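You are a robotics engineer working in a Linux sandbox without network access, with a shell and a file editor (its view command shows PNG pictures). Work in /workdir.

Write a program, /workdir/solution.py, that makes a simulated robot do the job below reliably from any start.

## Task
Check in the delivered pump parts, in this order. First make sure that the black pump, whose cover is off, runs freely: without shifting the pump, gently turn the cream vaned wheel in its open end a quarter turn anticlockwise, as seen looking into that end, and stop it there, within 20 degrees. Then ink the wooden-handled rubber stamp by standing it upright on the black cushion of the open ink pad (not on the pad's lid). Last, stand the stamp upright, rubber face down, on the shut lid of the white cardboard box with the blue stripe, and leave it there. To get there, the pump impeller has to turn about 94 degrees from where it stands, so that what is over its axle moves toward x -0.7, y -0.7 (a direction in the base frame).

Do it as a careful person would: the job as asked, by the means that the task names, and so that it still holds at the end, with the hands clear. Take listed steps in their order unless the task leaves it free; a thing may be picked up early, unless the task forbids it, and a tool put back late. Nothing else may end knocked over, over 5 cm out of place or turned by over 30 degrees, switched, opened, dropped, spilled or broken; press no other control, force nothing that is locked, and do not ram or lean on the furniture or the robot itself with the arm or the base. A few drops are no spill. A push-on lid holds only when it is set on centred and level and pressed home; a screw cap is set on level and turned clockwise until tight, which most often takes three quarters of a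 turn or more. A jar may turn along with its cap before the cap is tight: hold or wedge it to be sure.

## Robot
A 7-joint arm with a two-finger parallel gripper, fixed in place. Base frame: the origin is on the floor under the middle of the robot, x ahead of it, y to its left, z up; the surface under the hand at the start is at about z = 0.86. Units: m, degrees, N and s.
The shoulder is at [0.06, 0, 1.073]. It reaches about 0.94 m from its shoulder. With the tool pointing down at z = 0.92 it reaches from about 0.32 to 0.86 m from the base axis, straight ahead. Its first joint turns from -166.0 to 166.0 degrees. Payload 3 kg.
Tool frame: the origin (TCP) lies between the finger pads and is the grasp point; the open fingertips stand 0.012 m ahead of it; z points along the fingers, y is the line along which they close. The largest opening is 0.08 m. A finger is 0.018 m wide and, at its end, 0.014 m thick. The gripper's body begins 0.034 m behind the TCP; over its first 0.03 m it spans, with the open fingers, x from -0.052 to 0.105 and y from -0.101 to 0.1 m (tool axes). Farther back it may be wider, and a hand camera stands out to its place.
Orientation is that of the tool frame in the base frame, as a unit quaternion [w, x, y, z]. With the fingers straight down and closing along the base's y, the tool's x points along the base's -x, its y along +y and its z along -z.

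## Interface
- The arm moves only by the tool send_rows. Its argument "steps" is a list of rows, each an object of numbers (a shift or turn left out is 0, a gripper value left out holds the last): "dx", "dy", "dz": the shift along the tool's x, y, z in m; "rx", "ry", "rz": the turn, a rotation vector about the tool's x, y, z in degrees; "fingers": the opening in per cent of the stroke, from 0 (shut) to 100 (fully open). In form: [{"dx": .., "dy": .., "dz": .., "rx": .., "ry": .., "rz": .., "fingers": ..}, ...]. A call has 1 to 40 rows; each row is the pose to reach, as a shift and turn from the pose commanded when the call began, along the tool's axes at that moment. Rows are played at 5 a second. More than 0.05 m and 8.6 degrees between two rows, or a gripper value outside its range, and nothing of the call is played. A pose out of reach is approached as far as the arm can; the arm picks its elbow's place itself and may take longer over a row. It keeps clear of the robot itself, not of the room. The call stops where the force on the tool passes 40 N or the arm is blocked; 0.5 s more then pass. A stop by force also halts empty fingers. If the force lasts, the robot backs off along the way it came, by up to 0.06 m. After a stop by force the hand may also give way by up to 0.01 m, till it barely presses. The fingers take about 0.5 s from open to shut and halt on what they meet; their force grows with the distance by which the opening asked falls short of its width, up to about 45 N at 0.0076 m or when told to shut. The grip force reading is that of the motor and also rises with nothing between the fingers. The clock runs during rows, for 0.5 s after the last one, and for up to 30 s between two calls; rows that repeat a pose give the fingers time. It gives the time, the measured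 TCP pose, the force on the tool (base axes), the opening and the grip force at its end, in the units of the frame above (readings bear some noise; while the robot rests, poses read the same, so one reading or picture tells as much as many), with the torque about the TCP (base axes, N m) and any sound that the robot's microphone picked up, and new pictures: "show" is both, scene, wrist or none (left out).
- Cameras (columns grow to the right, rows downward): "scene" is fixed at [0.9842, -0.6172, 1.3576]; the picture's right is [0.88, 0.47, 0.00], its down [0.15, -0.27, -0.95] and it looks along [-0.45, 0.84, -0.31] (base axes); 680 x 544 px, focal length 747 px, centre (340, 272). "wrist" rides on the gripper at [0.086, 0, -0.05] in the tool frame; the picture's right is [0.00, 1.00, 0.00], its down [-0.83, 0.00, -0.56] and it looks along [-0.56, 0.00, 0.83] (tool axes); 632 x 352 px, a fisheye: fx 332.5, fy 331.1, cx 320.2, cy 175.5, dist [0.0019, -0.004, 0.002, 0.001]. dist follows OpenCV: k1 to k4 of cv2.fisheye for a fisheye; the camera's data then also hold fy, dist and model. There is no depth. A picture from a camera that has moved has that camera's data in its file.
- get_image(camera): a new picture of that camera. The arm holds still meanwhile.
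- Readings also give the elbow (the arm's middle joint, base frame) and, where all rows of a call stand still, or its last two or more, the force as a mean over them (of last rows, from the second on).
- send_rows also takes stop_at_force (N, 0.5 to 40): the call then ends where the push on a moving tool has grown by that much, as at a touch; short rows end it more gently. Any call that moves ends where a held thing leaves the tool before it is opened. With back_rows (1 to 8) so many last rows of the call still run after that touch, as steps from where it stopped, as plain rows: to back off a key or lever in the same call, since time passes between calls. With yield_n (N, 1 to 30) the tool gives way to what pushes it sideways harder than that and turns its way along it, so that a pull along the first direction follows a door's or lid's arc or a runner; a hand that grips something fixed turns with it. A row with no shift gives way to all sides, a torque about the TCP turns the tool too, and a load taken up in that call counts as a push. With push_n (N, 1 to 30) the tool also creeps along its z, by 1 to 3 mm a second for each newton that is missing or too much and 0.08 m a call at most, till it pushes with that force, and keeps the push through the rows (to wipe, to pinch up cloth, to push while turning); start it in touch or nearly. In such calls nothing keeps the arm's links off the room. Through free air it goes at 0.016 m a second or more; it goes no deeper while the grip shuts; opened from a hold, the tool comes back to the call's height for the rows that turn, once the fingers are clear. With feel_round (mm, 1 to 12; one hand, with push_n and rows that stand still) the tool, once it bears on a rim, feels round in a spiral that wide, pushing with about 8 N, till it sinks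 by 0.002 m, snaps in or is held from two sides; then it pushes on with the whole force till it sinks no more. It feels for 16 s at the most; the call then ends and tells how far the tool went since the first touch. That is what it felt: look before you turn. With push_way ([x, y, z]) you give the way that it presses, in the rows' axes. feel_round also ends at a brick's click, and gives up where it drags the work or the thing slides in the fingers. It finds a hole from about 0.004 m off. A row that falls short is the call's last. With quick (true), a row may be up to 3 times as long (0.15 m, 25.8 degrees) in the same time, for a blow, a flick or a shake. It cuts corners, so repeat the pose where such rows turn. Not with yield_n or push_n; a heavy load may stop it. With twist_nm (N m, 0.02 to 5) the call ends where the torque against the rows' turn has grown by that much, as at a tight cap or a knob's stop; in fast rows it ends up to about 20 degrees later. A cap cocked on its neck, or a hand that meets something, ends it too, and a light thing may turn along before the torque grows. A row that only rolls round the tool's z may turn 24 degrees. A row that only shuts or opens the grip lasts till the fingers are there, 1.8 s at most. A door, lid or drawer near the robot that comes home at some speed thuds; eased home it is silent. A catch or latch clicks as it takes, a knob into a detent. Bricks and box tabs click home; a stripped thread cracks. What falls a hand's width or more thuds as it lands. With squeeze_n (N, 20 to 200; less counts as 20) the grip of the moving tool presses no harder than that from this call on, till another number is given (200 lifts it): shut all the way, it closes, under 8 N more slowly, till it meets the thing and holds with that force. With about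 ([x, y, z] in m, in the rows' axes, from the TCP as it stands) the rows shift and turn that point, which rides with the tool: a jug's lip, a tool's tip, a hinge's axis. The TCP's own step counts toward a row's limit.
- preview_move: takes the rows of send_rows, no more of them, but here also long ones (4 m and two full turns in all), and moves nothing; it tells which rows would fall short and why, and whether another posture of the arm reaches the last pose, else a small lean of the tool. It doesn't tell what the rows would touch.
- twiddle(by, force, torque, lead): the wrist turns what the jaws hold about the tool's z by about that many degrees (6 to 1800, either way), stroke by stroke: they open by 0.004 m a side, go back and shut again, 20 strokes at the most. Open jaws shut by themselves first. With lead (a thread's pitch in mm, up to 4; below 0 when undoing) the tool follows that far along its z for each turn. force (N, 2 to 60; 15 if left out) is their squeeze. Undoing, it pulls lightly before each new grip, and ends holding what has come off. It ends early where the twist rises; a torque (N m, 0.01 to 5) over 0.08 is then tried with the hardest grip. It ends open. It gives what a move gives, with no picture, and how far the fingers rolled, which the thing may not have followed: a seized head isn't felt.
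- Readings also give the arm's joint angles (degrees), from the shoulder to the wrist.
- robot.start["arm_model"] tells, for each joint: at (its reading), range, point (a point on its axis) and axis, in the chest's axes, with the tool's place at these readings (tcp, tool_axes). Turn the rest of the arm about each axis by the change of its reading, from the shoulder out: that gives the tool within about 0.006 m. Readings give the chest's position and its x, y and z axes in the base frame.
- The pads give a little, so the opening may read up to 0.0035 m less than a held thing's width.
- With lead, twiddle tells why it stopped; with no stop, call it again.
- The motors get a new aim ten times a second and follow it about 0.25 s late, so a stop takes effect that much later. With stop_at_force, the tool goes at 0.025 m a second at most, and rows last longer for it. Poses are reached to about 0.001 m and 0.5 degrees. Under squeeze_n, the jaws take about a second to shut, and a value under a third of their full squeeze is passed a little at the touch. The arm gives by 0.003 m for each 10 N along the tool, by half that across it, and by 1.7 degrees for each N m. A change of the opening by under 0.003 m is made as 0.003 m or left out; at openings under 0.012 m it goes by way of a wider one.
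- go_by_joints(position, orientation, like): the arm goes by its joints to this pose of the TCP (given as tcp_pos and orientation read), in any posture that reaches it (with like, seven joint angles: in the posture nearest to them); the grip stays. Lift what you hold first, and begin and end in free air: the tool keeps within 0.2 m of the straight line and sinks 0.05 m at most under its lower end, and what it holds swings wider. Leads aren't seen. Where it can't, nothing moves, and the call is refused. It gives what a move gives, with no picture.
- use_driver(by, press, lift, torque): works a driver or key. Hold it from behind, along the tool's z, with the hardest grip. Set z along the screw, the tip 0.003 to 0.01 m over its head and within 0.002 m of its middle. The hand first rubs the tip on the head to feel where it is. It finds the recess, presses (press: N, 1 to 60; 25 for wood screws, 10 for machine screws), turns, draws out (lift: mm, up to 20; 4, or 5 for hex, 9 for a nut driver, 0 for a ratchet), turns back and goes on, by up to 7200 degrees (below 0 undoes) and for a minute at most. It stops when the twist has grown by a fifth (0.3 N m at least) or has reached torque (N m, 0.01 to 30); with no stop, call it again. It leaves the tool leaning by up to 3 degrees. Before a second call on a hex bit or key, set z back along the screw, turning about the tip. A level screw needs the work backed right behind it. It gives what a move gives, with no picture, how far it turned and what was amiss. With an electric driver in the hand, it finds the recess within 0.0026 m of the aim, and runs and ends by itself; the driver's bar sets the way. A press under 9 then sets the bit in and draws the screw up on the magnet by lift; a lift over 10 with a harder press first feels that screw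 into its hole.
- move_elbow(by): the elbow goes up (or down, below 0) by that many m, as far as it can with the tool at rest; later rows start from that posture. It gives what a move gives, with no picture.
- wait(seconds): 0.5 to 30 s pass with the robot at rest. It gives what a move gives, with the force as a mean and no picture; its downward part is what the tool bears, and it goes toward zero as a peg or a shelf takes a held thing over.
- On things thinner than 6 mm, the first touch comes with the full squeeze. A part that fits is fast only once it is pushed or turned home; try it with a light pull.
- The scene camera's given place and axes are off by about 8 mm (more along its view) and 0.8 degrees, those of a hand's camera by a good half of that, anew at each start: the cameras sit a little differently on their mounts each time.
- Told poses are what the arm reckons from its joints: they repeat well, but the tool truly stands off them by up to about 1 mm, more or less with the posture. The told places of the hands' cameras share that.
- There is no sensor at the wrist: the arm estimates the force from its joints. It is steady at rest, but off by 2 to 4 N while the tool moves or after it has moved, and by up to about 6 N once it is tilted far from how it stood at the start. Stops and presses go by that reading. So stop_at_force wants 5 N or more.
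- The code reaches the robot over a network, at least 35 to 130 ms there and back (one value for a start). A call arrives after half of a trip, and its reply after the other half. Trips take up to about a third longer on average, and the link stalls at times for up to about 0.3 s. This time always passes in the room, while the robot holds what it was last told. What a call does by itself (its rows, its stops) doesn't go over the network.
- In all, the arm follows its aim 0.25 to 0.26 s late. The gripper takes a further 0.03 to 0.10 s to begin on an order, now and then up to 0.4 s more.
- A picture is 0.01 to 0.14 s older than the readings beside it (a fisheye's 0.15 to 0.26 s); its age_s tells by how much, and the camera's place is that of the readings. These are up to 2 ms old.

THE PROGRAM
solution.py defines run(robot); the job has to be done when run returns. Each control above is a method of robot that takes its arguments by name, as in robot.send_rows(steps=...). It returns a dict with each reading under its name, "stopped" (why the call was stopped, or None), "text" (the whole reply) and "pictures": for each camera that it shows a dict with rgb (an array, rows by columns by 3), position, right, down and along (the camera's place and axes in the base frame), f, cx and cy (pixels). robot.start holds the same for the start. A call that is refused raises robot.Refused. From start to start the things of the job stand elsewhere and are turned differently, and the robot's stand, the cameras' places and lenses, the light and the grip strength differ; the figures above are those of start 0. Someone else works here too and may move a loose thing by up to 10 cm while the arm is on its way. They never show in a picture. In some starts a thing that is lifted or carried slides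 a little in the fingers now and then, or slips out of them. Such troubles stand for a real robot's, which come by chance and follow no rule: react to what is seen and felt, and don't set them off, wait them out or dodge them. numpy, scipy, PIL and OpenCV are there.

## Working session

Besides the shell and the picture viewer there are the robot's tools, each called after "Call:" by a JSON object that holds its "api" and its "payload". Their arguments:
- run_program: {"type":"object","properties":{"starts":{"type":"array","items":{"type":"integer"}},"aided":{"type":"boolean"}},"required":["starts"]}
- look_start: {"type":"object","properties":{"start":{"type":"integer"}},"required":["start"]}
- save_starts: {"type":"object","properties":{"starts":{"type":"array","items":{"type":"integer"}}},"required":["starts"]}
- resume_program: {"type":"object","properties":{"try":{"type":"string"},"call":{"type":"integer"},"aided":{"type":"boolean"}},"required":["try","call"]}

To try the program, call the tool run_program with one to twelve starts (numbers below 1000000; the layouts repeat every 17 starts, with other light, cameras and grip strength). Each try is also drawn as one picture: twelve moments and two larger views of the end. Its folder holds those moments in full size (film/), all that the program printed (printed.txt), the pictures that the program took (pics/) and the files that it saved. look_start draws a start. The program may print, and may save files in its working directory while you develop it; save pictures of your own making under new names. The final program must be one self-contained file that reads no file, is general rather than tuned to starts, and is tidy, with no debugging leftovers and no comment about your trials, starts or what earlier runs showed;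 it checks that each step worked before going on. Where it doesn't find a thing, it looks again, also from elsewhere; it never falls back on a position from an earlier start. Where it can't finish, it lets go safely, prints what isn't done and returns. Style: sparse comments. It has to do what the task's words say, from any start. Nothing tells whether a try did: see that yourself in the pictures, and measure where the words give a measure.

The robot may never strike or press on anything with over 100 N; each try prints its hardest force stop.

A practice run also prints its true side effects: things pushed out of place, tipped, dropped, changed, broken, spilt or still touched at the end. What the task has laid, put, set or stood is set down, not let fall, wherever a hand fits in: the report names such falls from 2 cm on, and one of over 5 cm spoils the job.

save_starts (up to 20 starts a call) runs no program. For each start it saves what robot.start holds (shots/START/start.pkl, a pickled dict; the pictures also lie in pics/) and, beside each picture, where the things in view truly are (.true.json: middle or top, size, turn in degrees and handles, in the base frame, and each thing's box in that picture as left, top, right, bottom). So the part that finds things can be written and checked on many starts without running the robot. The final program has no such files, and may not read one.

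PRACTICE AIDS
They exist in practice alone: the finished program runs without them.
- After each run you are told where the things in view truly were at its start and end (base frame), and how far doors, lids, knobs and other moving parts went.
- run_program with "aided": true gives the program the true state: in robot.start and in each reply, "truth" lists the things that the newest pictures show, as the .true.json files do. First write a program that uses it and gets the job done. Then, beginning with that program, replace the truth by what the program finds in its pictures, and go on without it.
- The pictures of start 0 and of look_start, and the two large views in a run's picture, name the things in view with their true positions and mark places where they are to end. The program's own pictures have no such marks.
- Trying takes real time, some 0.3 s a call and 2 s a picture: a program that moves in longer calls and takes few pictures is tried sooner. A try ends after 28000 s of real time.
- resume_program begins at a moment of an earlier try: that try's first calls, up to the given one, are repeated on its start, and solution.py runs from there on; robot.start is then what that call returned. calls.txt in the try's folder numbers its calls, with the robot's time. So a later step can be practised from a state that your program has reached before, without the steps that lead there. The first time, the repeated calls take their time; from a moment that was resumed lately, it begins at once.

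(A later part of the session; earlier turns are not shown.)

```bash
cd /workdir; ls dev runs shots | head -100; cat dev/p1.py
```

```text
dev:
cam.py
e1.py
e2.py
e3.py
e4.py
fix.pkl
fix1.npy
h.py
lib0.py
p1.py
sheet.py
t1.py
t2.py
t3.py
t4.py
t5.py
t6.py

runs:
002_start1
003_start14
004_start0
004_start2
004_start3
004_start4
004_start5
004_start6
005_start6

shots:
0
1
10
11
12
13
14
15
16
17
18
19
2
20
21
22
23
24
25
26
27
28
29
3
30
31
32
33
34
35
36
4
5
6
7
8
9
"""Turn the pump's impeller a quarter turn, ink the rubber stamp and stand it on the box."""
from functools import cached_property
from typing import NamedTuple

import cv2
import numpy as np
from scipy.optimize import least_squares, minimize
from scipy.spatial.transform import Rotation

UP = np.array([0.0, 0.0, 1.0])
BENCH = 0.86
REACH = (0.25, 0.92)

# The hand camera's nominal mount in the tool frame (columns: right, down, along).
CAMERA_AT = np.array([0.0862, 0.0, -0.0508])
CAMERA_AXES = np.array([[0.0, -0.8269, -0.5624], [1.0, 0.0, 0.0], [0.0, -0.5624, 0.8269]])

AXLE_HEIGHT = 0.058
WHEEL_RADIUS = 0.0265
VANE_HEIGHT = 0.0085
VANE_PITCH = 60.0

CUSHION_HEIGHT = 0.014
CUSHION_OFFSET = np.array([0.0, -0.036, 0.0])
PAD_HALF = np.array([0.0535, 0.0705])
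BOX_HEIGHT = 0.055
BOX_HALF = np.array([0.056, 0.0465])

# The stamp's frame has its origin in the middle of the rubber face and x along the block.
STAMP_HALF = np.array([0.031, 0.016])
STAMP_MIDDLE = np.array([0.0, 0.0, 0.035])
KNOB = np.array([0.0, 0.0, 0.0625])


class Pose(NamedTuple):
    p: np.ndarray
    R: np.ndarray

    def place(self, points):
        return self.p + np.asarray(points) @ self.R.T

    def local(self, points):
        return (np.asarray(points) - self.p) @ self.R

    @property
    def yaw(self):
        return bearing(self.R[:, 0])


def unit(v):
    return v / (np.linalg.norm(v, axis=-1, keepdims=True) + 1e-12)


def bearing(v):
    return float(np.degrees(np.arctan2(v[1], v[0])))


def heading(degrees):
    return np.array([np.cos(np.radians(degrees)), np.sin(np.radians(degrees)), 0.0])


def turn(degrees):
    return Rotation.from_rotvec(degrees, degrees=True).as_matrix()


def level(x, y, z, yaw):
    return Pose(np.array([x, y, z]), turn(yaw * UP))


def wrap(angle, period=360.0):
    return (angle + period / 2) % period - period / 2


def ramp(value, low, high):
    return np.clip((value - low) / (high - low), 0, 1)


def tilt_of(R):
    return float(np.degrees(np.arccos(np.clip(R[2, 2], -1, 1))))


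def in_reach(points):
    radius = np.linalg.norm(points[..., :2], axis=-1)
    return (radius > REACH[0]) & (radius < REACH[1])


# ---------------------------------------------------------------- pictures

class Mount:
    """How the hand camera truly sits: a shift (m) and a turn (degrees) in its own told axes."""

    def __init__(self):
        self.error = np.zeros(6)

    def correct(self, told, error=None):
        error = self.error if error is None else error
        return Pose(told.place(error[:3]), told.R @ turn(error[3:]))


class View:
    """One picture of the hand camera, with its geometry and colour maps."""

    def __init__(self, picture, opening, mount):
        u, _, vt = np.linalg.svd(np.column_stack([picture[k] for k in ("right", "down", "along")]))
        self.told = Pose(np.asarray(picture["position"], float), u @ vt)
        self.focal = np.array([picture["f"], picture["fy"]])
        self.centre = np.array([picture["cx"], picture["cy"]])
        self.bend = np.r_[np.asarray(picture["dist"], float)[::-1], 1.0]
        self.opening, self.mount = opening, mount
        self.refresh()
        rgb = cv2.GaussianBlur(np.asarray(picture["rgb"], np.float32), (0, 0), 0.7)
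        light = rgb.mean(axis=2)
        low, high = np.percentile(light, [70, 95])
        self.rgb = rgb / np.median(rgb[(light >= low) & (light <= high)], axis=0)
        self.grey = self.rgb.mean(axis=2)

    def refresh(self):
        self.camera = self.mount.correct(self.told)

    def lens(self, q):
        side = np.hypot(q[..., 0], q[..., 1]) + 1e-12
        angle = np.arctan2(side, q[..., 2])
        return q[..., :2] * (angle * np.polyval(self.bend, angle ** 2) / side)[..., None] * self.focal + self.centre

    def pixels(self, points):
        return self.lens(self.camera.local(points))

    def tool_pixels(self, points, error=None):
        return self.lens(self.mount.correct(Pose(CAMERA_AT, CAMERA_AXES), error).local(points))

    def hit(self, pixels, z):
        """Where the pixels' rays meet the level z."""
        m = (np.asarray(pixels, float) - self.centre) / self.focal
        bent = np.linalg.norm(m, axis=-1, keepdims=True)
        angle = bent / np.polyval(self.bend, bent ** 2)
        ray = np.concatenate([unit(m) * np.sin(angle), np.cos(angle)], axis=-1) @ self.camera.R.T
        return self.camera.p + ray * (z - self.camera.p[2]) / np.minimum(ray[..., 2:], -1e-3)

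    @staticmethod
    def read(image, pixels):
        flat = pixels.reshape(-1, 2).astype(np.float32)
        grid = np.pad(flat, ((0, -len(flat) % 1024), (0, 0))).reshape(-1, 1024, 2)
        values = cv2.remap(image, grid, None, cv2.INTER_LINEAR)
        return values.reshape(-1)[:len(flat)].reshape(pixels.shape[:-1])

    @cached_property
    def warmth(self):
        return (self.rgb[..., 0] - self.rgb[..., 2]) / (3 * self.grey + 0.08)

    @cached_property
    def wood(self):
        red, green, blue = np.moveaxis(self.rgb, 2, 0)
        hue = (green - blue) / np.maximum(red - blue, 0.02)
        return (ramp(self.warmth, 0.09, 0.19) * ramp(hue, 0.15, 0.28) * ramp(hue, 0.80, 0.68)).astype(np.float32)

    @cached_property
    def clear(self):
        """1 where the fingers do not hide the room."""
        mask = np.ones(self.grey.shape, np.float32)
        for side in (-1, 1):
            corners = [(x, side * (self.opening / 2 + y), z) for x in (-0.011, 0.011)
                       for y, z in ((-0.001, 0.012), (0.015, 0.012), (-0.001, -0.008), (0.028, -0.022), (0.01, -0.03))]
            cv2.fillConvexPoly(mask, cv2.convexHull(self.tool_pixels(np.array(corners)).astype(np.int32)), 0)
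        return mask

    def clear_of(self, stamp):
        """As clear, but also 0 where the stamp hides the room."""
        mask = self.clear.copy()
        if stamp is not None:
            for outline, _ in stamp_outlines(self, stamp):
                cv2.fillConvexPoly(mask, cv2.convexHull(outline.astype(np.int32)), 0)
        return cv2.erode(mask, np.ones((7, 7), np.uint8))


def fit_edges(pairs, views, masks, guess, spread, reaches):
    """Fit parameters so that pairs(x, view), the pixels (dark side, light side), straddle edges.

    Returns the parameters and, for each view, the share of visible points that lie on an edge.
    """
    x = guess = np.asarray(guess, float)

    def gaps(x, marks):
        return [((np.mean(pairs(x, view), axis=0) - spot) * normal).sum(axis=1)[found]
                for view, (spot, normal, found, _) in zip(views, marks)]

    for reach in reaches:
        marks = []
        offsets = np.arange(-reach - 1, reach + 1.1, 0.5)
        for view, mask in zip(views, masks):
            dark, light = pairs(x, view)
            middle, normal = (dark + light) / 2, unit(light - dark)
            line = middle[:, None] + offsets[:, None] * normal[:, None]
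            profile = view.read(view.grey, line)
            slope = profile[:, 2:] - profile[:, :-2]
            rows, k = np.arange(len(slope)), slope[:, 1:-1].argmax(axis=1) + 1
            before, peak, after = slope[rows, k - 1], slope[rows, k], slope[rows, k + 1]
            shift = np.clip((after - before) / (4 * peak - 2 * before - 2 * after + 1e-9), -0.5, 0.5)
            seen = view.read(mask, line).min(axis=1) > 0.99
            found = seen & (peak > 0.015 + 0.08 * profile[rows, k + 1])
            marks.append((middle + (offsets[k + 1] + shift / 2)[:, None] * normal, normal, found, seen))
        x = least_squares(lambda x: np.concatenate(gaps(x, marks) + [(x - guess) / spread]), x,
                          loss="cauchy", f_scale=max(0.6, reach / 4), x_scale=spread, max_nfev=20).x
    return x, [np.sum(np.abs(gap) < 1.2) / max(mark[3].sum(), 0.3 * len(mark[3]))
               for gap, mark in zip(gaps(x, marks), marks)]


def calibrate(mount, views):
    """Find the camera's true mount from the outlines of the open finger pads; True if they fit."""
    pad_edges = [((0.0088, 0.0088, -0.0045), (0.0088, 0.0088, 0.0070), (0, 1, 0), 10),
                 ((0.0088, 0.0000, 0.0090), (0.0088, 0.0072, 0.0090), (0, 0, 1), 8),
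                 ((-0.0088, 0.0008, -0.0059), (-0.0088, 0.0008, -0.0024), (0, -1, 0), 3),
                 ((-0.0088, 0.0020, -0.0066), (-0.0088, 0.0060, -0.0066), (0, 0, -1), 3)]
    points = np.vstack([np.linspace(a, b, n) for a, b, _, n in pad_edges]) + [0, 0.04, 0]
    outward = np.vstack([np.tile(way, (n, 1)) for _, _, way, n in pad_edges]) * 0.0009
    sides = np.array([np.vstack([half, half * [1, -1, 1]]) for half in (points - outward, points + outward)])

    steps = np.arange(-0.016, 0.0161, 0.001)
    shifts = np.stack(np.meshgrid(steps, steps, steps[::2]), axis=-1).reshape(-1, 1, 1, 3)
    pixels = views[0].lens(Pose(CAMERA_AT, CAMERA_AXES).local(sides) - shifts)
    score = 0
    for view in views:
        dark, light = np.moveaxis(view.read(view.grey, pixels), 1, 0)
        inside = view.read(np.ones_like(view.grey), pixels).min(axis=1) > 0.99
        score += (inside * np.clip((light - dark) / (light + dark + 0.05), -0.1, 0.3)).sum(axis=1)
    guess = np.r_[shifts[np.argmax(score)].ravel(), 0, 0, 0]
    error, shares = fit_edges(lambda x, view: view.tool_pixels(sides, x), views,
                              [np.ones_like(view.grey) for view in views],
                              guess, np.array([0.005] * 3 + [0.1, 0.1, 0.5]), (4, 2))
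    if max(shares) < 0.7:
        return False
    mount.error = error
    for view in views:
        view.refresh()
    return True


# ---------------------------------------------------------------- the impeller

def wheel_pose(x, y, z, facing):
    """The wheel's frame: origin in the middle of its disc, x to the viewer's right, y up, z along the axle."""
    return Pose(np.array([x, y, z]), np.column_stack([heading(facing + 90), UP, heading(facing)]))


def ring(radius, depth, degrees):
    a = np.radians(degrees)
    return np.stack(np.broadcast_arrays(radius * np.cos(a), radius * np.sin(a), depth), axis=-1)


def spot_wheel(view):
    """The rough pose of a light disc within the black mouth of the pump, or None."""
    shade = np.log(view.grey + 0.05)
    blobs = cv2.GaussianBlur(shade, (0, 0), 4) - cv2.GaussianBlur(shade, (0, 0), 22)
    rows, columns = np.nonzero((blobs > 0.15)[::3, ::3] & (view.clear > 0)[::3, ::3])
    centres = view.hit(3 * np.column_stack([columns, rows]), BENCH + AXLE_HEIGHT)
    centres = centres[in_reach(centres)]
    if not len(centres):
        return None
    around = np.arange(0, 360, 20)
    disc = np.vstack([ring(0.011, 0.002, around[::2]), ring(0.021, 0.002, around)])
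    mouth = np.vstack([ring(0.034, -0.002, around), ring(0.040, -0.002, around), ring(0.044, -0.03, around[2:8])])
    best = (0.0, None)
    for facing in range(0, 360, 15):
        at = centres[unit(view.camera.p - centres) @ heading(facing) > 0.35]
        if len(at):
            axes = wheel_pose(0, 0, 0, facing).R
            inner, outer = (view.pixels(at[:, None] + points @ axes.T) for points in (disc, mouth))
            light = np.percentile(view.read(view.grey, inner), 20, axis=1)
            around_it = np.where(view.read(view.clear, outer) > 0.99, view.read(view.grey, outer), 0.6)
            dark = np.minimum(around_it, 0.6).mean(axis=1)
            score = (np.minimum(light, 0.6) - dark) / (np.minimum(light, 0.6) + dark)
            if score.max() > best[0]:
                best = (score.max(), wheel_pose(*at[score.argmax()], facing))
    DBG['spot']=best[0]
    return best[1] if best[0] > 0.15 else None


def fit_wheel(views, wheel, spread, reaches):
    """Refine the wheel's pose on the rim of its disc; None if any view does not bear it out."""
    around = np.arange(0, 360, 5)
    outward = ring(1.0, 0.0, around)

    def pairs(x, view):
        pose = wheel_pose(*x[:4])
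        # Where the rim's own side is in sight, its rear edge makes the outline.
        rear = outward @ wheel.local(view.camera.p) > WHEEL_RADIUS
        rim = x[4] * outward - np.outer(rear, [0, 0, DBG.get('th',0.002)])
        return view.pixels(pose.place([rim + 0.001 * outward, rim - 0.001 * outward]))

    x, shares = fit_edges(pairs, views, [view.clear for view in views], [*wheel.p, bearing(wheel.R[:, 2]), WHEEL_RADIUS],
                          np.array([spread, spread, spread / 4, spread * 700, 0.0001]), reaches)
    DBG['wheel']=(x[4],np.round(shares,2))
    return wheel_pose(*x[:4]) if min(shares) > 0.45 else None


def vane_phase(view, wheel):
    """The angle of the vanes, anticlockwise from the right and within one pitch; None if unclear."""
    phases = np.arange(0, VANE_PITCH, 0.5)
    angles = (phases[:, None] + np.arange(0, 360, VANE_PITCH))[..., None]
    crest = ring(np.linspace(0.009, 0.023, 10), DBG.get('vh',VANE_HEIGHT), angles)
    across = ring(0.002, 0.0, angles + 90)
    pixels = view.pixels(wheel.place([crest - across, crest, crest + across]))
    left, top, right = view.read(view.grey, pixels)
    seen = view.read(view.clear, pixels).min(axis=0) > 0.99
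    ridge = np.clip((2 * top - left - right - 0.5 * np.abs(left - right)) / (2 * top + 0.02), -0.1, 0.2)
    score = (ridge * seen).sum(axis=(1, 2)) / np.maximum(seen.sum(axis=(1, 2)), 20)
    DBG['ridge']=(round(float(score.max()),3),round(float(np.roll(score,-score.argmax())[24:-24].max()),3))
    return phases[score.argmax()] if score.max() > 0.04 else None


# ---------------------------------------------------------------- the ink pad and the box

# Prints seen from above: rectangles (x0, x1, y0, y1) with their (lightness, warmth), later ones on top.
PAD_PRINT = [((-0.066, 0.066, -0.083, 0.083), (0.90, 0)),
             ((-0.054, 0.054, -0.071, 0.071), (0.15, 0)),
             ((-0.048, 0.048, -0.065, -0.007), (0.18, 0)),
             ((-0.049, 0.049, 0.006, 0.066), (0.35, 0))]
BOX_PRINT = [((-0.055, 0.055, -0.044, 0.046), (0.50, 0.10)),
             ((-0.050, 0.050, -0.044, 0.046), (0.90, 0.02)),
             ((-0.043, 0.043, -0.024, 0.039), (0.95, 0.05)),
             ((-0.037, 0.037, -0.020, -0.005), (0.80, 0.05)),
             ((-0.033, 0.033, 0.005, 0.012), (0.62, 0.00)),
             ((-0.037, 0.037, 0.017, 0.030), (0.80, 0.03)),
             ((-0.018, 0.018, 0.019, 0.027), (0.65, 0.28)),
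             ((-0.043, 0.043, -0.0355, -0.0235), (0.36, -0.16)),
             ((0.006, 0.039, -0.032, -0.027), (0.60, -0.04))]


def match_print(view, mask, patches, middle, span, cell, yaws):
    """Masked correlation of a flat print with the picture; the best (score, pose) for each yaw."""
    steps = np.arange(-span, span + cell / 2, cell)
    ground = middle + np.stack(np.broadcast_arrays(steps[None, :], steps[:, None], 0.0), axis=-1)
    pixels = view.pixels(ground)
    seen = (view.read(mask, pixels) > 0.99).astype(np.float32)
    blur = max(0.1, 0.4 * cell * view.focal[0] / max(view.camera.p[2] - middle[2], 0.1))
    layers = [seen * view.read(cv2.GaussianBlur(image, (0, 0), blur), pixels)
              for image in (np.minimum(view.grey, 1.1), 2 * view.warmth)]
    energy = layers[0] ** 2 + layers[1] ** 2
    half = int(np.ceil(np.hypot(patches[0][0][1], patches[0][0][3]) / cell)) + 1
    fine = (np.arange(3 * (2 * half + 1)) - 3 * half - 1) * cell / 3
    grid = np.stack(np.broadcast_arrays(fine[None, :], fine[:, None], 0.0), axis=-1)

    def slide(image, kernel):
        return cv2.filter2D(image, -1, kernel, borderType=cv2.BORDER_CONSTANT)

    results = []
    for yaw in yaws:
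        x, y, _ = np.moveaxis(grid @ turn(yaw * UP), -1, 0)
        paint = np.zeros(x.shape + (3,), np.float32)
        for (x0, x1, y0, y1), (lightness, warmth) in patches:
            paint[(x > x0) & (x < x1) & (y > y0) & (y < y1)] = (1, lightness, 2 * warmth)
        cover, *inks = cv2.split(cv2.resize(paint, (2 * half + 1,) * 2, interpolation=cv2.INTER_AREA))
        count = slide(seen, cover) + 1e-3
        cross, spread = 0, slide(energy, cover)
        own = slide(seen, (inks[0] ** 2 + inks[1] ** 2) / (cover + 1e-6))
        for layer, ink in zip(layers, inks):
            layer_sum, ink_sum = slide(layer, cover), slide(seen, ink)
            cross += slide(layer, ink) - layer_sum * ink_sum / count
            spread -= layer_sum ** 2 / count
            own -= ink_sum ** 2 / count
        floor = 0.01 * count
        score = cross / np.sqrt(np.maximum(spread, floor) * np.maximum(own, floor))
        score *= ramp(count / cover.sum(), 0.2, 0.45) * in_reach(ground)
        best = np.unravel_index(score.argmax(), score.shape)
        results.append((float(score[best]), level(*ground[best], yaw)))
    return sorted(results, key=lambda result: -result[0])


def search_print(view, mask, patches, z):
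    """The distinct best places of a print anywhere in the picture."""
    middle = view.hit(view.centre, z)
    span = min(0.6, 1.6 * (view.camera.p[2] - z))
    places = []
    for _, pose in match_print(view, mask, patches, middle, span, 0.005, range(0, 360, 10)):
        if all(np.linalg.norm(pose.p - other.p) > 0.03 or abs(wrap(pose.yaw - other.yaw)) > 45 for other in places):
            places.append(pose)
    return places[:4]


def fit_box(view, box, stamp=None):
    """The box's lid, if it is at about that pose; else None."""
    score, box = match_print(view, view.clear_of(stamp), BOX_PRINT, box.p, 0.088, 0.002,
                             box.yaw + np.arange(-8, 9, 2))[0]
    DBG.setdefault('box',[]).append(round(score,2))
    return box if score > 0.62 else None


def spot_box(view, stamp=None):
    places = search_print(view, view.clear_of(stamp), BOX_PRINT, BENCH + BOX_HEIGHT)
    return next(filter(None, (fit_box(view, place, stamp) for place in places)), None)


def fit_pad(view, pad, stamp=None):
    """The ink pad, if it is at about that pose; else None. Its origin is under the hinge, the lid toward +y."""
    eye = pad.local(view.camera.p)
    along = np.linspace(0.1, 0.9, 12)[:, None]
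    points, outward = [], []
    for end, height in ((-1, 0.016), (1, DBG.get('lh',0.008))):
        sides = [((-1, 0), (-1, end), (-1, 0)), ((1, 0), (1, end), (1, 0)), ((-1, end), (1, end), (0, end))]
        for a, b, normal in sides:
            line = (a + along * np.subtract(b, a)) * PAD_HALF
            wall_in_sight = (eye[:2] - line[0]) @ normal > 0
            points.append(np.column_stack([line, np.full(len(line), 0.0 if wall_in_sight else height)]))
            outward.append(np.tile((*normal, 0), (len(line), 1)) * 0.001)
    points, outward = np.vstack(points), np.vstack(outward)
    x, shares = fit_edges(lambda x, v: v.pixels(level(x[0], x[1], BENCH, x[2]).place([points - outward, points + outward])),
                          [view], [view.clear_of(stamp)], [*pad.p[:2], pad.yaw], np.array([0.01, 0.01, 5.0]), (12, 6, 3))
    DBG.setdefault('pad',[]).append(round(shares[0],2))
    return level(x[0], x[1], BENCH, x[2]) if shares[0] > 0.6 else None


def cushion_contrast(view, pad, stamp=None):
    """How much darker the half taken for the cushion is than the lid (log ratio); 0 if either is hidden."""
    x, y = np.meshgrid(np.linspace(-0.04, 0.04, 20), np.linspace(0.016, 0.056, 10))
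    mask, shades = view.clear_of(stamp), []
    for end, height in ((-1, CUSHION_HEIGHT), (1, 0.002)):
        pixels = view.pixels(pad.place(np.stack([x, end * y, np.full(x.shape, height)], axis=-1)))
        seen = (view.read(mask, pixels) > 0.99) & (view.read(view.wood, pixels) < 0.2)
        if seen.mean() < 0.3:
            return 0.0
        shades.append(np.median(view.read(view.grey, pixels)[seen]))
    return float(np.log(shades[1] / shades[0]))


def spot_pad(view, stamp=None):
    mask = view.clear_of(stamp) * (view.wood < 0.3)
    for place in search_print(view, mask, PAD_PRINT, BENCH + 0.007):
        pad = fit_pad(view, level(*place.p[:2], BENCH, place.yaw), stamp)
        if pad is not None and cushion_contrast(view, pad, stamp) > 0.1:
            return pad
    return None


# ---------------------------------------------------------------- the stamp

HANDLE = np.array([(0.0625, 0.0155), (0.054, 0.0128), (0.035, 0.0072), (0.024, 0.0076)])  # balls: height, radius
BLOCK = np.array([(0.0, 0.0292, 0.0142), (0.005, 0.0305, 0.0155), (0.0195, 0.0305, 0.0155)])  # height, half sizes
CIRCLE = ring(1.0, 0.0, np.arange(0, 360, 20))[:, :2]
SQUARE = np.array([(1, -1), (1, 1), (-1, 1), (-1, -1)])


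def stamp_outlines(view, stamp):
    """The stamp's convex parts in the picture, back to front, as (pixels, "wood" | "side" | "rubber")."""
    eye = stamp.local(view.camera.p)
    balls = np.outer(HANDLE[:, 0], UP)
    sight = unit(balls - eye)
    across = unit(np.cross(sight, [0.31, 0.17, 0.93]))
    circles = balls[:, None] + HANDLE[:, 1, None, None] * (CIRCLE @ np.stack([across, np.cross(sight, across)], axis=1))
    corners = np.array([np.column_stack([SQUARE * half, np.full(4, z)]) for z, *half in BLOCK])
    circles, (face, low, high) = view.pixels(stamp.place(circles)), view.pixels(stamp.place(corners))
    handle = [(np.vstack(circles[:3]), "wood"), (np.vstack(circles[2:]), "wood")]
    block, rubber = [(np.vstack([low, high]), "side")], [(np.vstack([face, low]), "rubber")]
    if eye[2] > BLOCK[2, 0]:
        return rubber + block + [(high, "wood")] + handle
    return handle + block + rubber


def stamp_score(view, stamp):
    """About 1 where the stamp's outline covers wood and has none around it. A side may bear a label."""
    outlines = stamp_outlines(view, stamp)
    corners = np.vstack([outline for outline, _ in outlines])
    margin = max(3, int(0.1 * np.ptp(corners, axis=0).max()))
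    low = np.maximum(corners.min(axis=0).astype(int) - margin, 0)
    high = np.minimum(corners.max(axis=0).astype(int) + margin, view.grey.shape[::-1])
    if np.any(high - low < 4):
        return 0.0
    window = np.s_[low[1]:high[1], low[0]:high[0]]
    clear, wood = view.clear[window], view.wood[window]
    zoom = 2 if max(wood.shape) > 90 else 4
    paint = np.zeros((zoom * wood.shape[0], zoom * wood.shape[1], 3), np.uint8)
    for outline, kind in outlines:
        hull = cv2.convexHull(np.round(16 * (zoom * (outline - low + 0.5) - 0.5)).astype(np.int32))
        cv2.fillConvexPoly(paint, hull, {"wood": (255, 255, 0), "side": (255, 80, 0), "rubber": (0, 0, 255)}[kind], shift=4)
    maybe, surely, rubber = cv2.split(cv2.resize(paint, wood.shape[::-1], interpolation=cv2.INTER_AREA) / np.float32(255))
    near = cv2.dilate(maybe + rubber, np.ones((2 * margin - 1,) * 2, np.uint8))
    agree = np.sum(clear * np.minimum(wood, maybe))
    differ = np.sum(clear * (np.maximum(surely - wood, 0) + near * np.maximum(wood - maybe, 0)
                             + rubber * ramp(view.grey[window], 0.4, 0.7)))
    hidden = 1 - np.sum(clear * maybe) / (cv2.contourArea(cv2.convexHull(corners.astype(np.float32))) + 1)
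    return float(agree / (agree + differ + 1) * ramp(hidden, 0.85, 0.6))


def fit_stamp(views, stamp, motions, pivot=STAMP_MIDDLE):
    """Refine the stamp's pose. Each motion is a step (shift in m, turn in degrees) that it is free to make."""
    motions, centre = np.asarray(motions, float), stamp.place(pivot)

    def moved(x):
        step = x @ motions
        R = turn(step[3:]) @ stamp.R
        return Pose(centre + step[:3] - R @ pivot, R)

    x = np.zeros(len(motions))
    for size in (1.0, 0.3):
        fit = minimize(lambda x: -np.mean([stamp_score(view, moved(x)) for view in views]), x, method="Nelder-Mead",
                       options={"initial_simplex": x + size * np.vstack([np.zeros(len(x)), np.eye(len(x))]),
                                "xatol": 0.04, "fatol": 0.001, "maxfev": 70 * len(x)})
        x = fit.x
    return -fit.fun, moved(x)


FREE = np.diag([0.004, 0.004, 0.004, 8.0, 8.0, 8.0])
SLIDING = FREE[[0, 1, 5]]

# The ways it can rest: on its rubber, on a long side, on an end; each with the height of its middle.
RESTS = [(np.eye(3), 0.035), (turn([90, 0, 0]), 0.016), (turn([0, 109, 0]), 0.0245)]


def spot_stamp(view, ground, near=None):
    """The best (score, pose) of a stamp at rest anywhere in the picture; ground(point) gives the level there."""
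    solid = cv2.morphologyEx(((view.wood * view.clear) > 0.5).astype(np.uint8), cv2.MORPH_CLOSE, np.ones((3, 3), np.uint8))
    _, _, stats, centres = cv2.connectedComponentsWithStats(solid)
    guesses = []
    for area, centre in zip(stats[1:, cv2.CC_STAT_AREA], centres[1:]):
        rough = view.hit(centre, BENCH + 0.03)
        size = area * (np.linalg.norm(rough - view.camera.p) / view.focal[0]) ** 2
        if not (in_reach(rough) and 0.0005 < size < 0.007) or (near is not None and np.linalg.norm((rough - near)[:2]) > 0.15):
            continue
        for floor in {ground(rough), ground(view.hit(centre, BENCH + BOX_HEIGHT + 0.03))}:
            for R, height in RESTS:
                middle = view.hit(centre, floor + height)
                poses = [Pose(middle - turn(yaw * UP) @ R @ STAMP_MIDDLE, turn(yaw * UP) @ R) for yaw in range(0, 360, 20)]
                guesses.append(max(((stamp_score(view, pose), pose) for pose in poses), key=lambda guess: guess[0]))
    guesses.sort(key=lambda guess: -guess[0])
    fits = [fit_stamp([view], pose, SLIDING) for _, pose in guesses[:5]]
    DBG['stamp']=[(round(f[0],2),round(tilt_of(f[1].R))) for f in fits]
    return max(fits, key=lambda fit: fit[0], default=(0.0, None))
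DBG={}
```

```bash
cd /workdir; cat dev/lib0.py; echo ------; cat dev/e3.py; echo -----; cat dev/h.py; echo ----; cat dev/t6.py; echo ----; cat dev/sheet.py
```

```text
import numpy as np, cv2, pickle
from scipy.spatial.transform import Rotation as Rot

def unit(v):
    v=np.asarray(v,float); return v/np.linalg.norm(v)

def hand(az, lean=0.0):
    """camera looks toward azimuth az; lean tips the fingers toward az"""
    a=np.radians(az); l=np.radians(lean)
    f=np.array([np.cos(a),np.sin(a),0]); up=np.array([0,0,1.])
    z=np.sin(l)*f-np.cos(l)*up
    x=-np.cos(l)*f-np.sin(l)*up
    return np.column_stack([x,np.cross(z,x),z])

CAM=np.array([0.086,0,-0.05])
class Arm:
    def __init__(s,robot):
        s.r=robot; s.take(robot.start); s.log=[]
    def take(s,rep):
        s.rep=rep; s.p=np.array(rep['tcp_pos'],float)
        w,x,y,z=rep['orientation']; s.R=Rot.from_quat([x,y,z,w]).as_matrix()
        return rep
    def path(s,poses,step=0.04,turn=8.0,fingers=None,**kw):
        pts=[]; p0,R0=s.p,s.R
        for p,R in poses:
            p=np.asarray(p,float); rv=Rot.from_matrix(R0.T@R).as_rotvec()
            n=int(max(1,np.ceil(np.linalg.norm(p-p0)/step),np.ceil(np.degrees(np.linalg.norm(rv))/turn)))
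            for k in range(1,n+1): pts.append((p0+(p-p0)*k/n,R0@Rot.from_rotvec(rv*k/n).as_matrix()))
            p0,R0=p,R
        for i in range(0,len(pts),40):
            rows=[]
            for p,R in pts[i:i+40]:
                d=s.R.T@(p-s.p); rv=Rot.from_matrix(s.R.T@R).as_rotvec(degrees=True)
                row=dict(zip(('dx','dy','dz','rx','ry','rz'),map(float,(*d,*rv))))
                if fingers is not None: row['fingers']=fingers
                rows.append(row)
            rep=s.take(s.r.send_rows(steps=rows,**kw))
            if rep['stopped']:
                print('STOPPED',rep['stopped'][:70],rep['time_s']); break
        return rep
    def go(s,p,R=None,**kw):
        return s.path([(p,s.R if R is None else R)],**kw)
    def shot(s,cam='wrist',tag=''):
        s.take(s.r.wait(seconds=0.6))
        rep=s.r.get_image(camera=cam)
        pic=rep['pictures'][cam]
        s.log.append(dict(pic=pic,p=s.p.copy(),R=s.R.copy(),tag=tag,cam=cam,truth=rep.get('truth'),width=s.rep['width'],q=s.rep['joint angles']))
        return rep
    def save(s,name='log.pkl'):
        pickle.dump(s.log,open(name,'wb'))
def thing(rep,name,key=None):
    T=rep['truth']
    if isinstance(T,dict): T=T.get('things',T)
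    for t in T:
        if t['name']==name and (key is None or key in t): return t
------
def run(robot):
    A=Arm(robot)
    try: job(robot,A)
    finally: A.save()
def job(robot,A):
    K={}
    def know(r):
        for t in r['truth']:
            k=t['name']+('T' if 'top' in t else '')
            if k in K and k in('rubber stamp','ink padT','taper plug box lid','pump impeller'):
                d=np.subtract(t.get('centre',t.get('top')),K[k].get('centre',K[k].get('top')))
                if np.linalg.norm(d)>0.003 and not held: print('MOVED',k,d,A.rep['time_s'],A.p)
            K[k]=t
    held=False
    def shot(tag):
        r=A.shot(tag=tag); know(r); return r
    know(robot.start)
    t=K['pump impeller']; C=np.array(t['pivot']); N=unit(t['axis']); U=np.array([-N[1],N[0],0]); W=np.array([0,0,1.])
    def campose(c,az,lean):
        R=hand(az,lean); return c-R@CAM,R
    for az in (25,60):
        a=np.radians(az)
        A.go([0.42*np.cos(a),0.42*np.sin(a),1.2],hand(az,0)); shot('survey')
    for (n,u,w,az,lean) in [(0.22,0,0.18,135,18),(0.14,0.06,0.10,158,22),(0.14,-0.06,0.10,112,22),(0.14,0,0.09,135,25)]:
        p,R=campose(C+n*N+u*U+w*W,az,lean)
        A.go(p,R); shot('wheel')
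    R=hand(135,6); tip=R@np.array([-0.009,0.054,0.012])
    def at(u,w,n=0.0005): return (C+u*U+w*W+n*N-tip,R)
    def corner(th,r=0.022):
        a=np.radians(th); return at(r*np.cos(a)+0.001*np.sin(a),r*np.sin(a)-0.001*np.cos(a))
    ang=[]
    def rep(tag):
        shot('stroke'); ang.append(K['pump impeller']['now'])
    A.path([at(-0.005,0.06),at(-0.005,0.035)]); rep('above')
    A.path([at(-0.005,0.02)]+[corner(a) for a in range(116,153,4)],step=0.004,stop_at_force=6); rep('150')
    A.path([at(-0.018,0.014),at(-0.018,0.033),at(0.005,0.033),at(0.005,0.021)]+[corner(a) for a in range(88,121,4)],step=0.004,stop_at_force=6); rep('120')
    A.path([corner(a) for a in range(124,145,4)]+[at(-0.016,0.015),at(-0.016,0.035)],step=0.004,stop_at_force=6); rep('out')
    print(ang)
    A.go(A.p+[0,0,0.1])
    def azim(yaw,P):
        pref=np.degrees(np.arctan2(P[1],P[0]))+15
        return pref+((yaw-pref+90)%180-90)
    def top(P,tag,h=0.22):
        az=np.degrees(np.arctan2(P[1],P[0])); R=hand(az,-10)
        A.go(P-h*R@[-0.56,0,0.83]-R@CAM,R); shot(tag)
    top(np.array(K['taper plug box lid']['centre']),'box')
    top(np.array(K['ink padT']['top']),'pad',0.25)
    top(np.array(K['rubber stamp']['centre']),'stamp')
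    for h in (0.08,0.04,0.04):
        st=K['rubber stamp']; S=np.array(st['handles'][0]); az=azim(st['yaw']+90,S)
        if h==0.04 and np.linalg.norm(A.p-S-[0,0,h])<0.004: break
        A.go(S+[0,0,h],hand(az)); shot('stamp')
    S=np.array(K['rubber stamp']['handles'][0])
    A.go(S,step=0.01,stop_at_force=10); shot('pre')
    A.go(A.p,fingers=0); held=True
    def state(tag):
        r=shot(tag); t=K['rubber stamp']; print(tag,A.rep['time_s'],A.rep['width'],A.rep['gripper_force'],np.round(A.R.T@(np.array(t['handles'][0])-A.p),3),t['tilt'],t['yaw'],t['foot_top_z'])
        return A.rep['width']>0.01
    A.go(A.p+[0,0,0.04],step=0.01)
    if not state('lift'): A.shot('scene'); return
    P=np.array(K['ink padT']['top']); az=azim(K['ink padT']['yaw']+90,P)
    A.go(P+[0,0,0.061+0.04],hand(az),step=0.02)
    if not state('overpad'): A.shot('scene'); return
    P=np.array(K['ink padT']['top'])
    A.go(P+[0,0,0.061+0.015]); A.go(P+[0,0,0.055],step=0.003,stop_at_force=6)
    A.go(A.p,fingers=75); state('onpad')
    A.go(A.p,fingers=0)
    A.go([*A.p[:2],1.0],step=0.01)
    if not state('lift'): A.shot('scene'); return
    B=np.array(K['taper plug box lid']['centre'])
    A.go([*B[:2],1.0],hand(45),step=0.02)
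    if not state('overbox'): A.shot('scene'); return
    B=np.array(K['taper plug box lid']['centre'])
    A.go(B+[0,0,0.075],step=0.01);A.go(B+[0,0,0.055],step=0.003,stop_at_force=6)
    A.go(A.p,fingers=100); A.go(A.p+[0,0,0.1]); state('done')
-----
import pickle,glob,json,time,sys
from p1 import *
from sheet import sheet
def T(l,n,k=None):
    r=[t for t in l['truth'] if t['name']==n and (k is None or k in t)]
    return r[0] if r else None
def load(d):
    L=[l for l in pickle.load(open(d+'/log.pkl','rb')) if l['cam']=='wrist']
    m=Mount()
    V=[View(l['pic'],l['width'],m) for l in L]
    return L,V,m
def shot(i):
    s=pickle.load(open(f'../shots/{i}/start.pkl','rb'))
    tr=json.load(open(f'../shots/{i}/pics/000_wrist.true.json'))['things']
    tr2=json.load(open(f'../shots/{i}/pics/000_scene.true.json'))['things']
    m=Mount(); return dict(truth=tr+tr2,wt=tr),View(s['pictures']['wrist'],0.08,m),m
np.set_printoptions(precision=2,suppress=True,linewidth=200)
----
from h import *
FX=pickle.load(open('fix.pkl','rb'))
D=[]
for d,x in FX.items():
    L,V,m=load(d); t=time.time()
    ok=calibrate(m,[v for l,v in zip(L,V) if l['tag']=='wheel'])
    e=m.error.copy()
    xb=np.r_[x[:3],np.degrees(x[3:])]
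    P=np.array([0,0,0.005]); nom=Pose(CAMERA_AT,CAMERA_AXES)
    a=m.correct(nom,e); b=m.correct(nom,xb)
    dd=(a.place(b.local(P))-P)*1e3; D.append(dd)
    ok2=calibrate(m,[v for l,v in zip(L,V) if l['tag']=='survey'][:1])
    print(d,ok,e*[1e3,1e3,1e3,1,1,1],xb*[1e3,1e3,1e3,1,1,1],dd,ok2,(m.error-e)*[1e3,1e3,1e3,1,1,1],round(time.time()-t,1))
print(np.mean(D,0),np.std(D,0))
E=[]
for i in range(37):
    l,v,m=shot(i); ok=calibrate(m,[v]); 
    if ok: E.append(m.error*[1e3,1e3,1e3,1,1,1])
print(len(E),np.mean(E,0),np.std(E,0),np.abs(E).max(0))
----
import sys,cv2,numpy as np
def sheet(ims,cols,out,scale=1):
    h=max(i.shape[0] for i in ims); w=max(i.shape[1] for i in ims)
    ims=[cv2.copyMakeBorder(i,0,h-i.shape[0],0,w-i.shape[1],0) for i in ims]
    while len(ims)%cols: ims.append(ims[0]*0)
    S=np.vstack([np.hstack(ims[k:k+cols]) for k in range(0,len(ims),cols)])
    if scale!=1: S=cv2.resize(S,None,fx=scale,fy=scale,interpolation=cv2.INTER_AREA if scale<1 else cv2.INTER_CUBIC)
    cv2.imwrite(out,S)
if __name__=='__main__':
    sheet([cv2.imread(f) for f in sys.argv[4:]],int(sys.argv[1]),sys.argv[3],float(sys.argv[2]))
```

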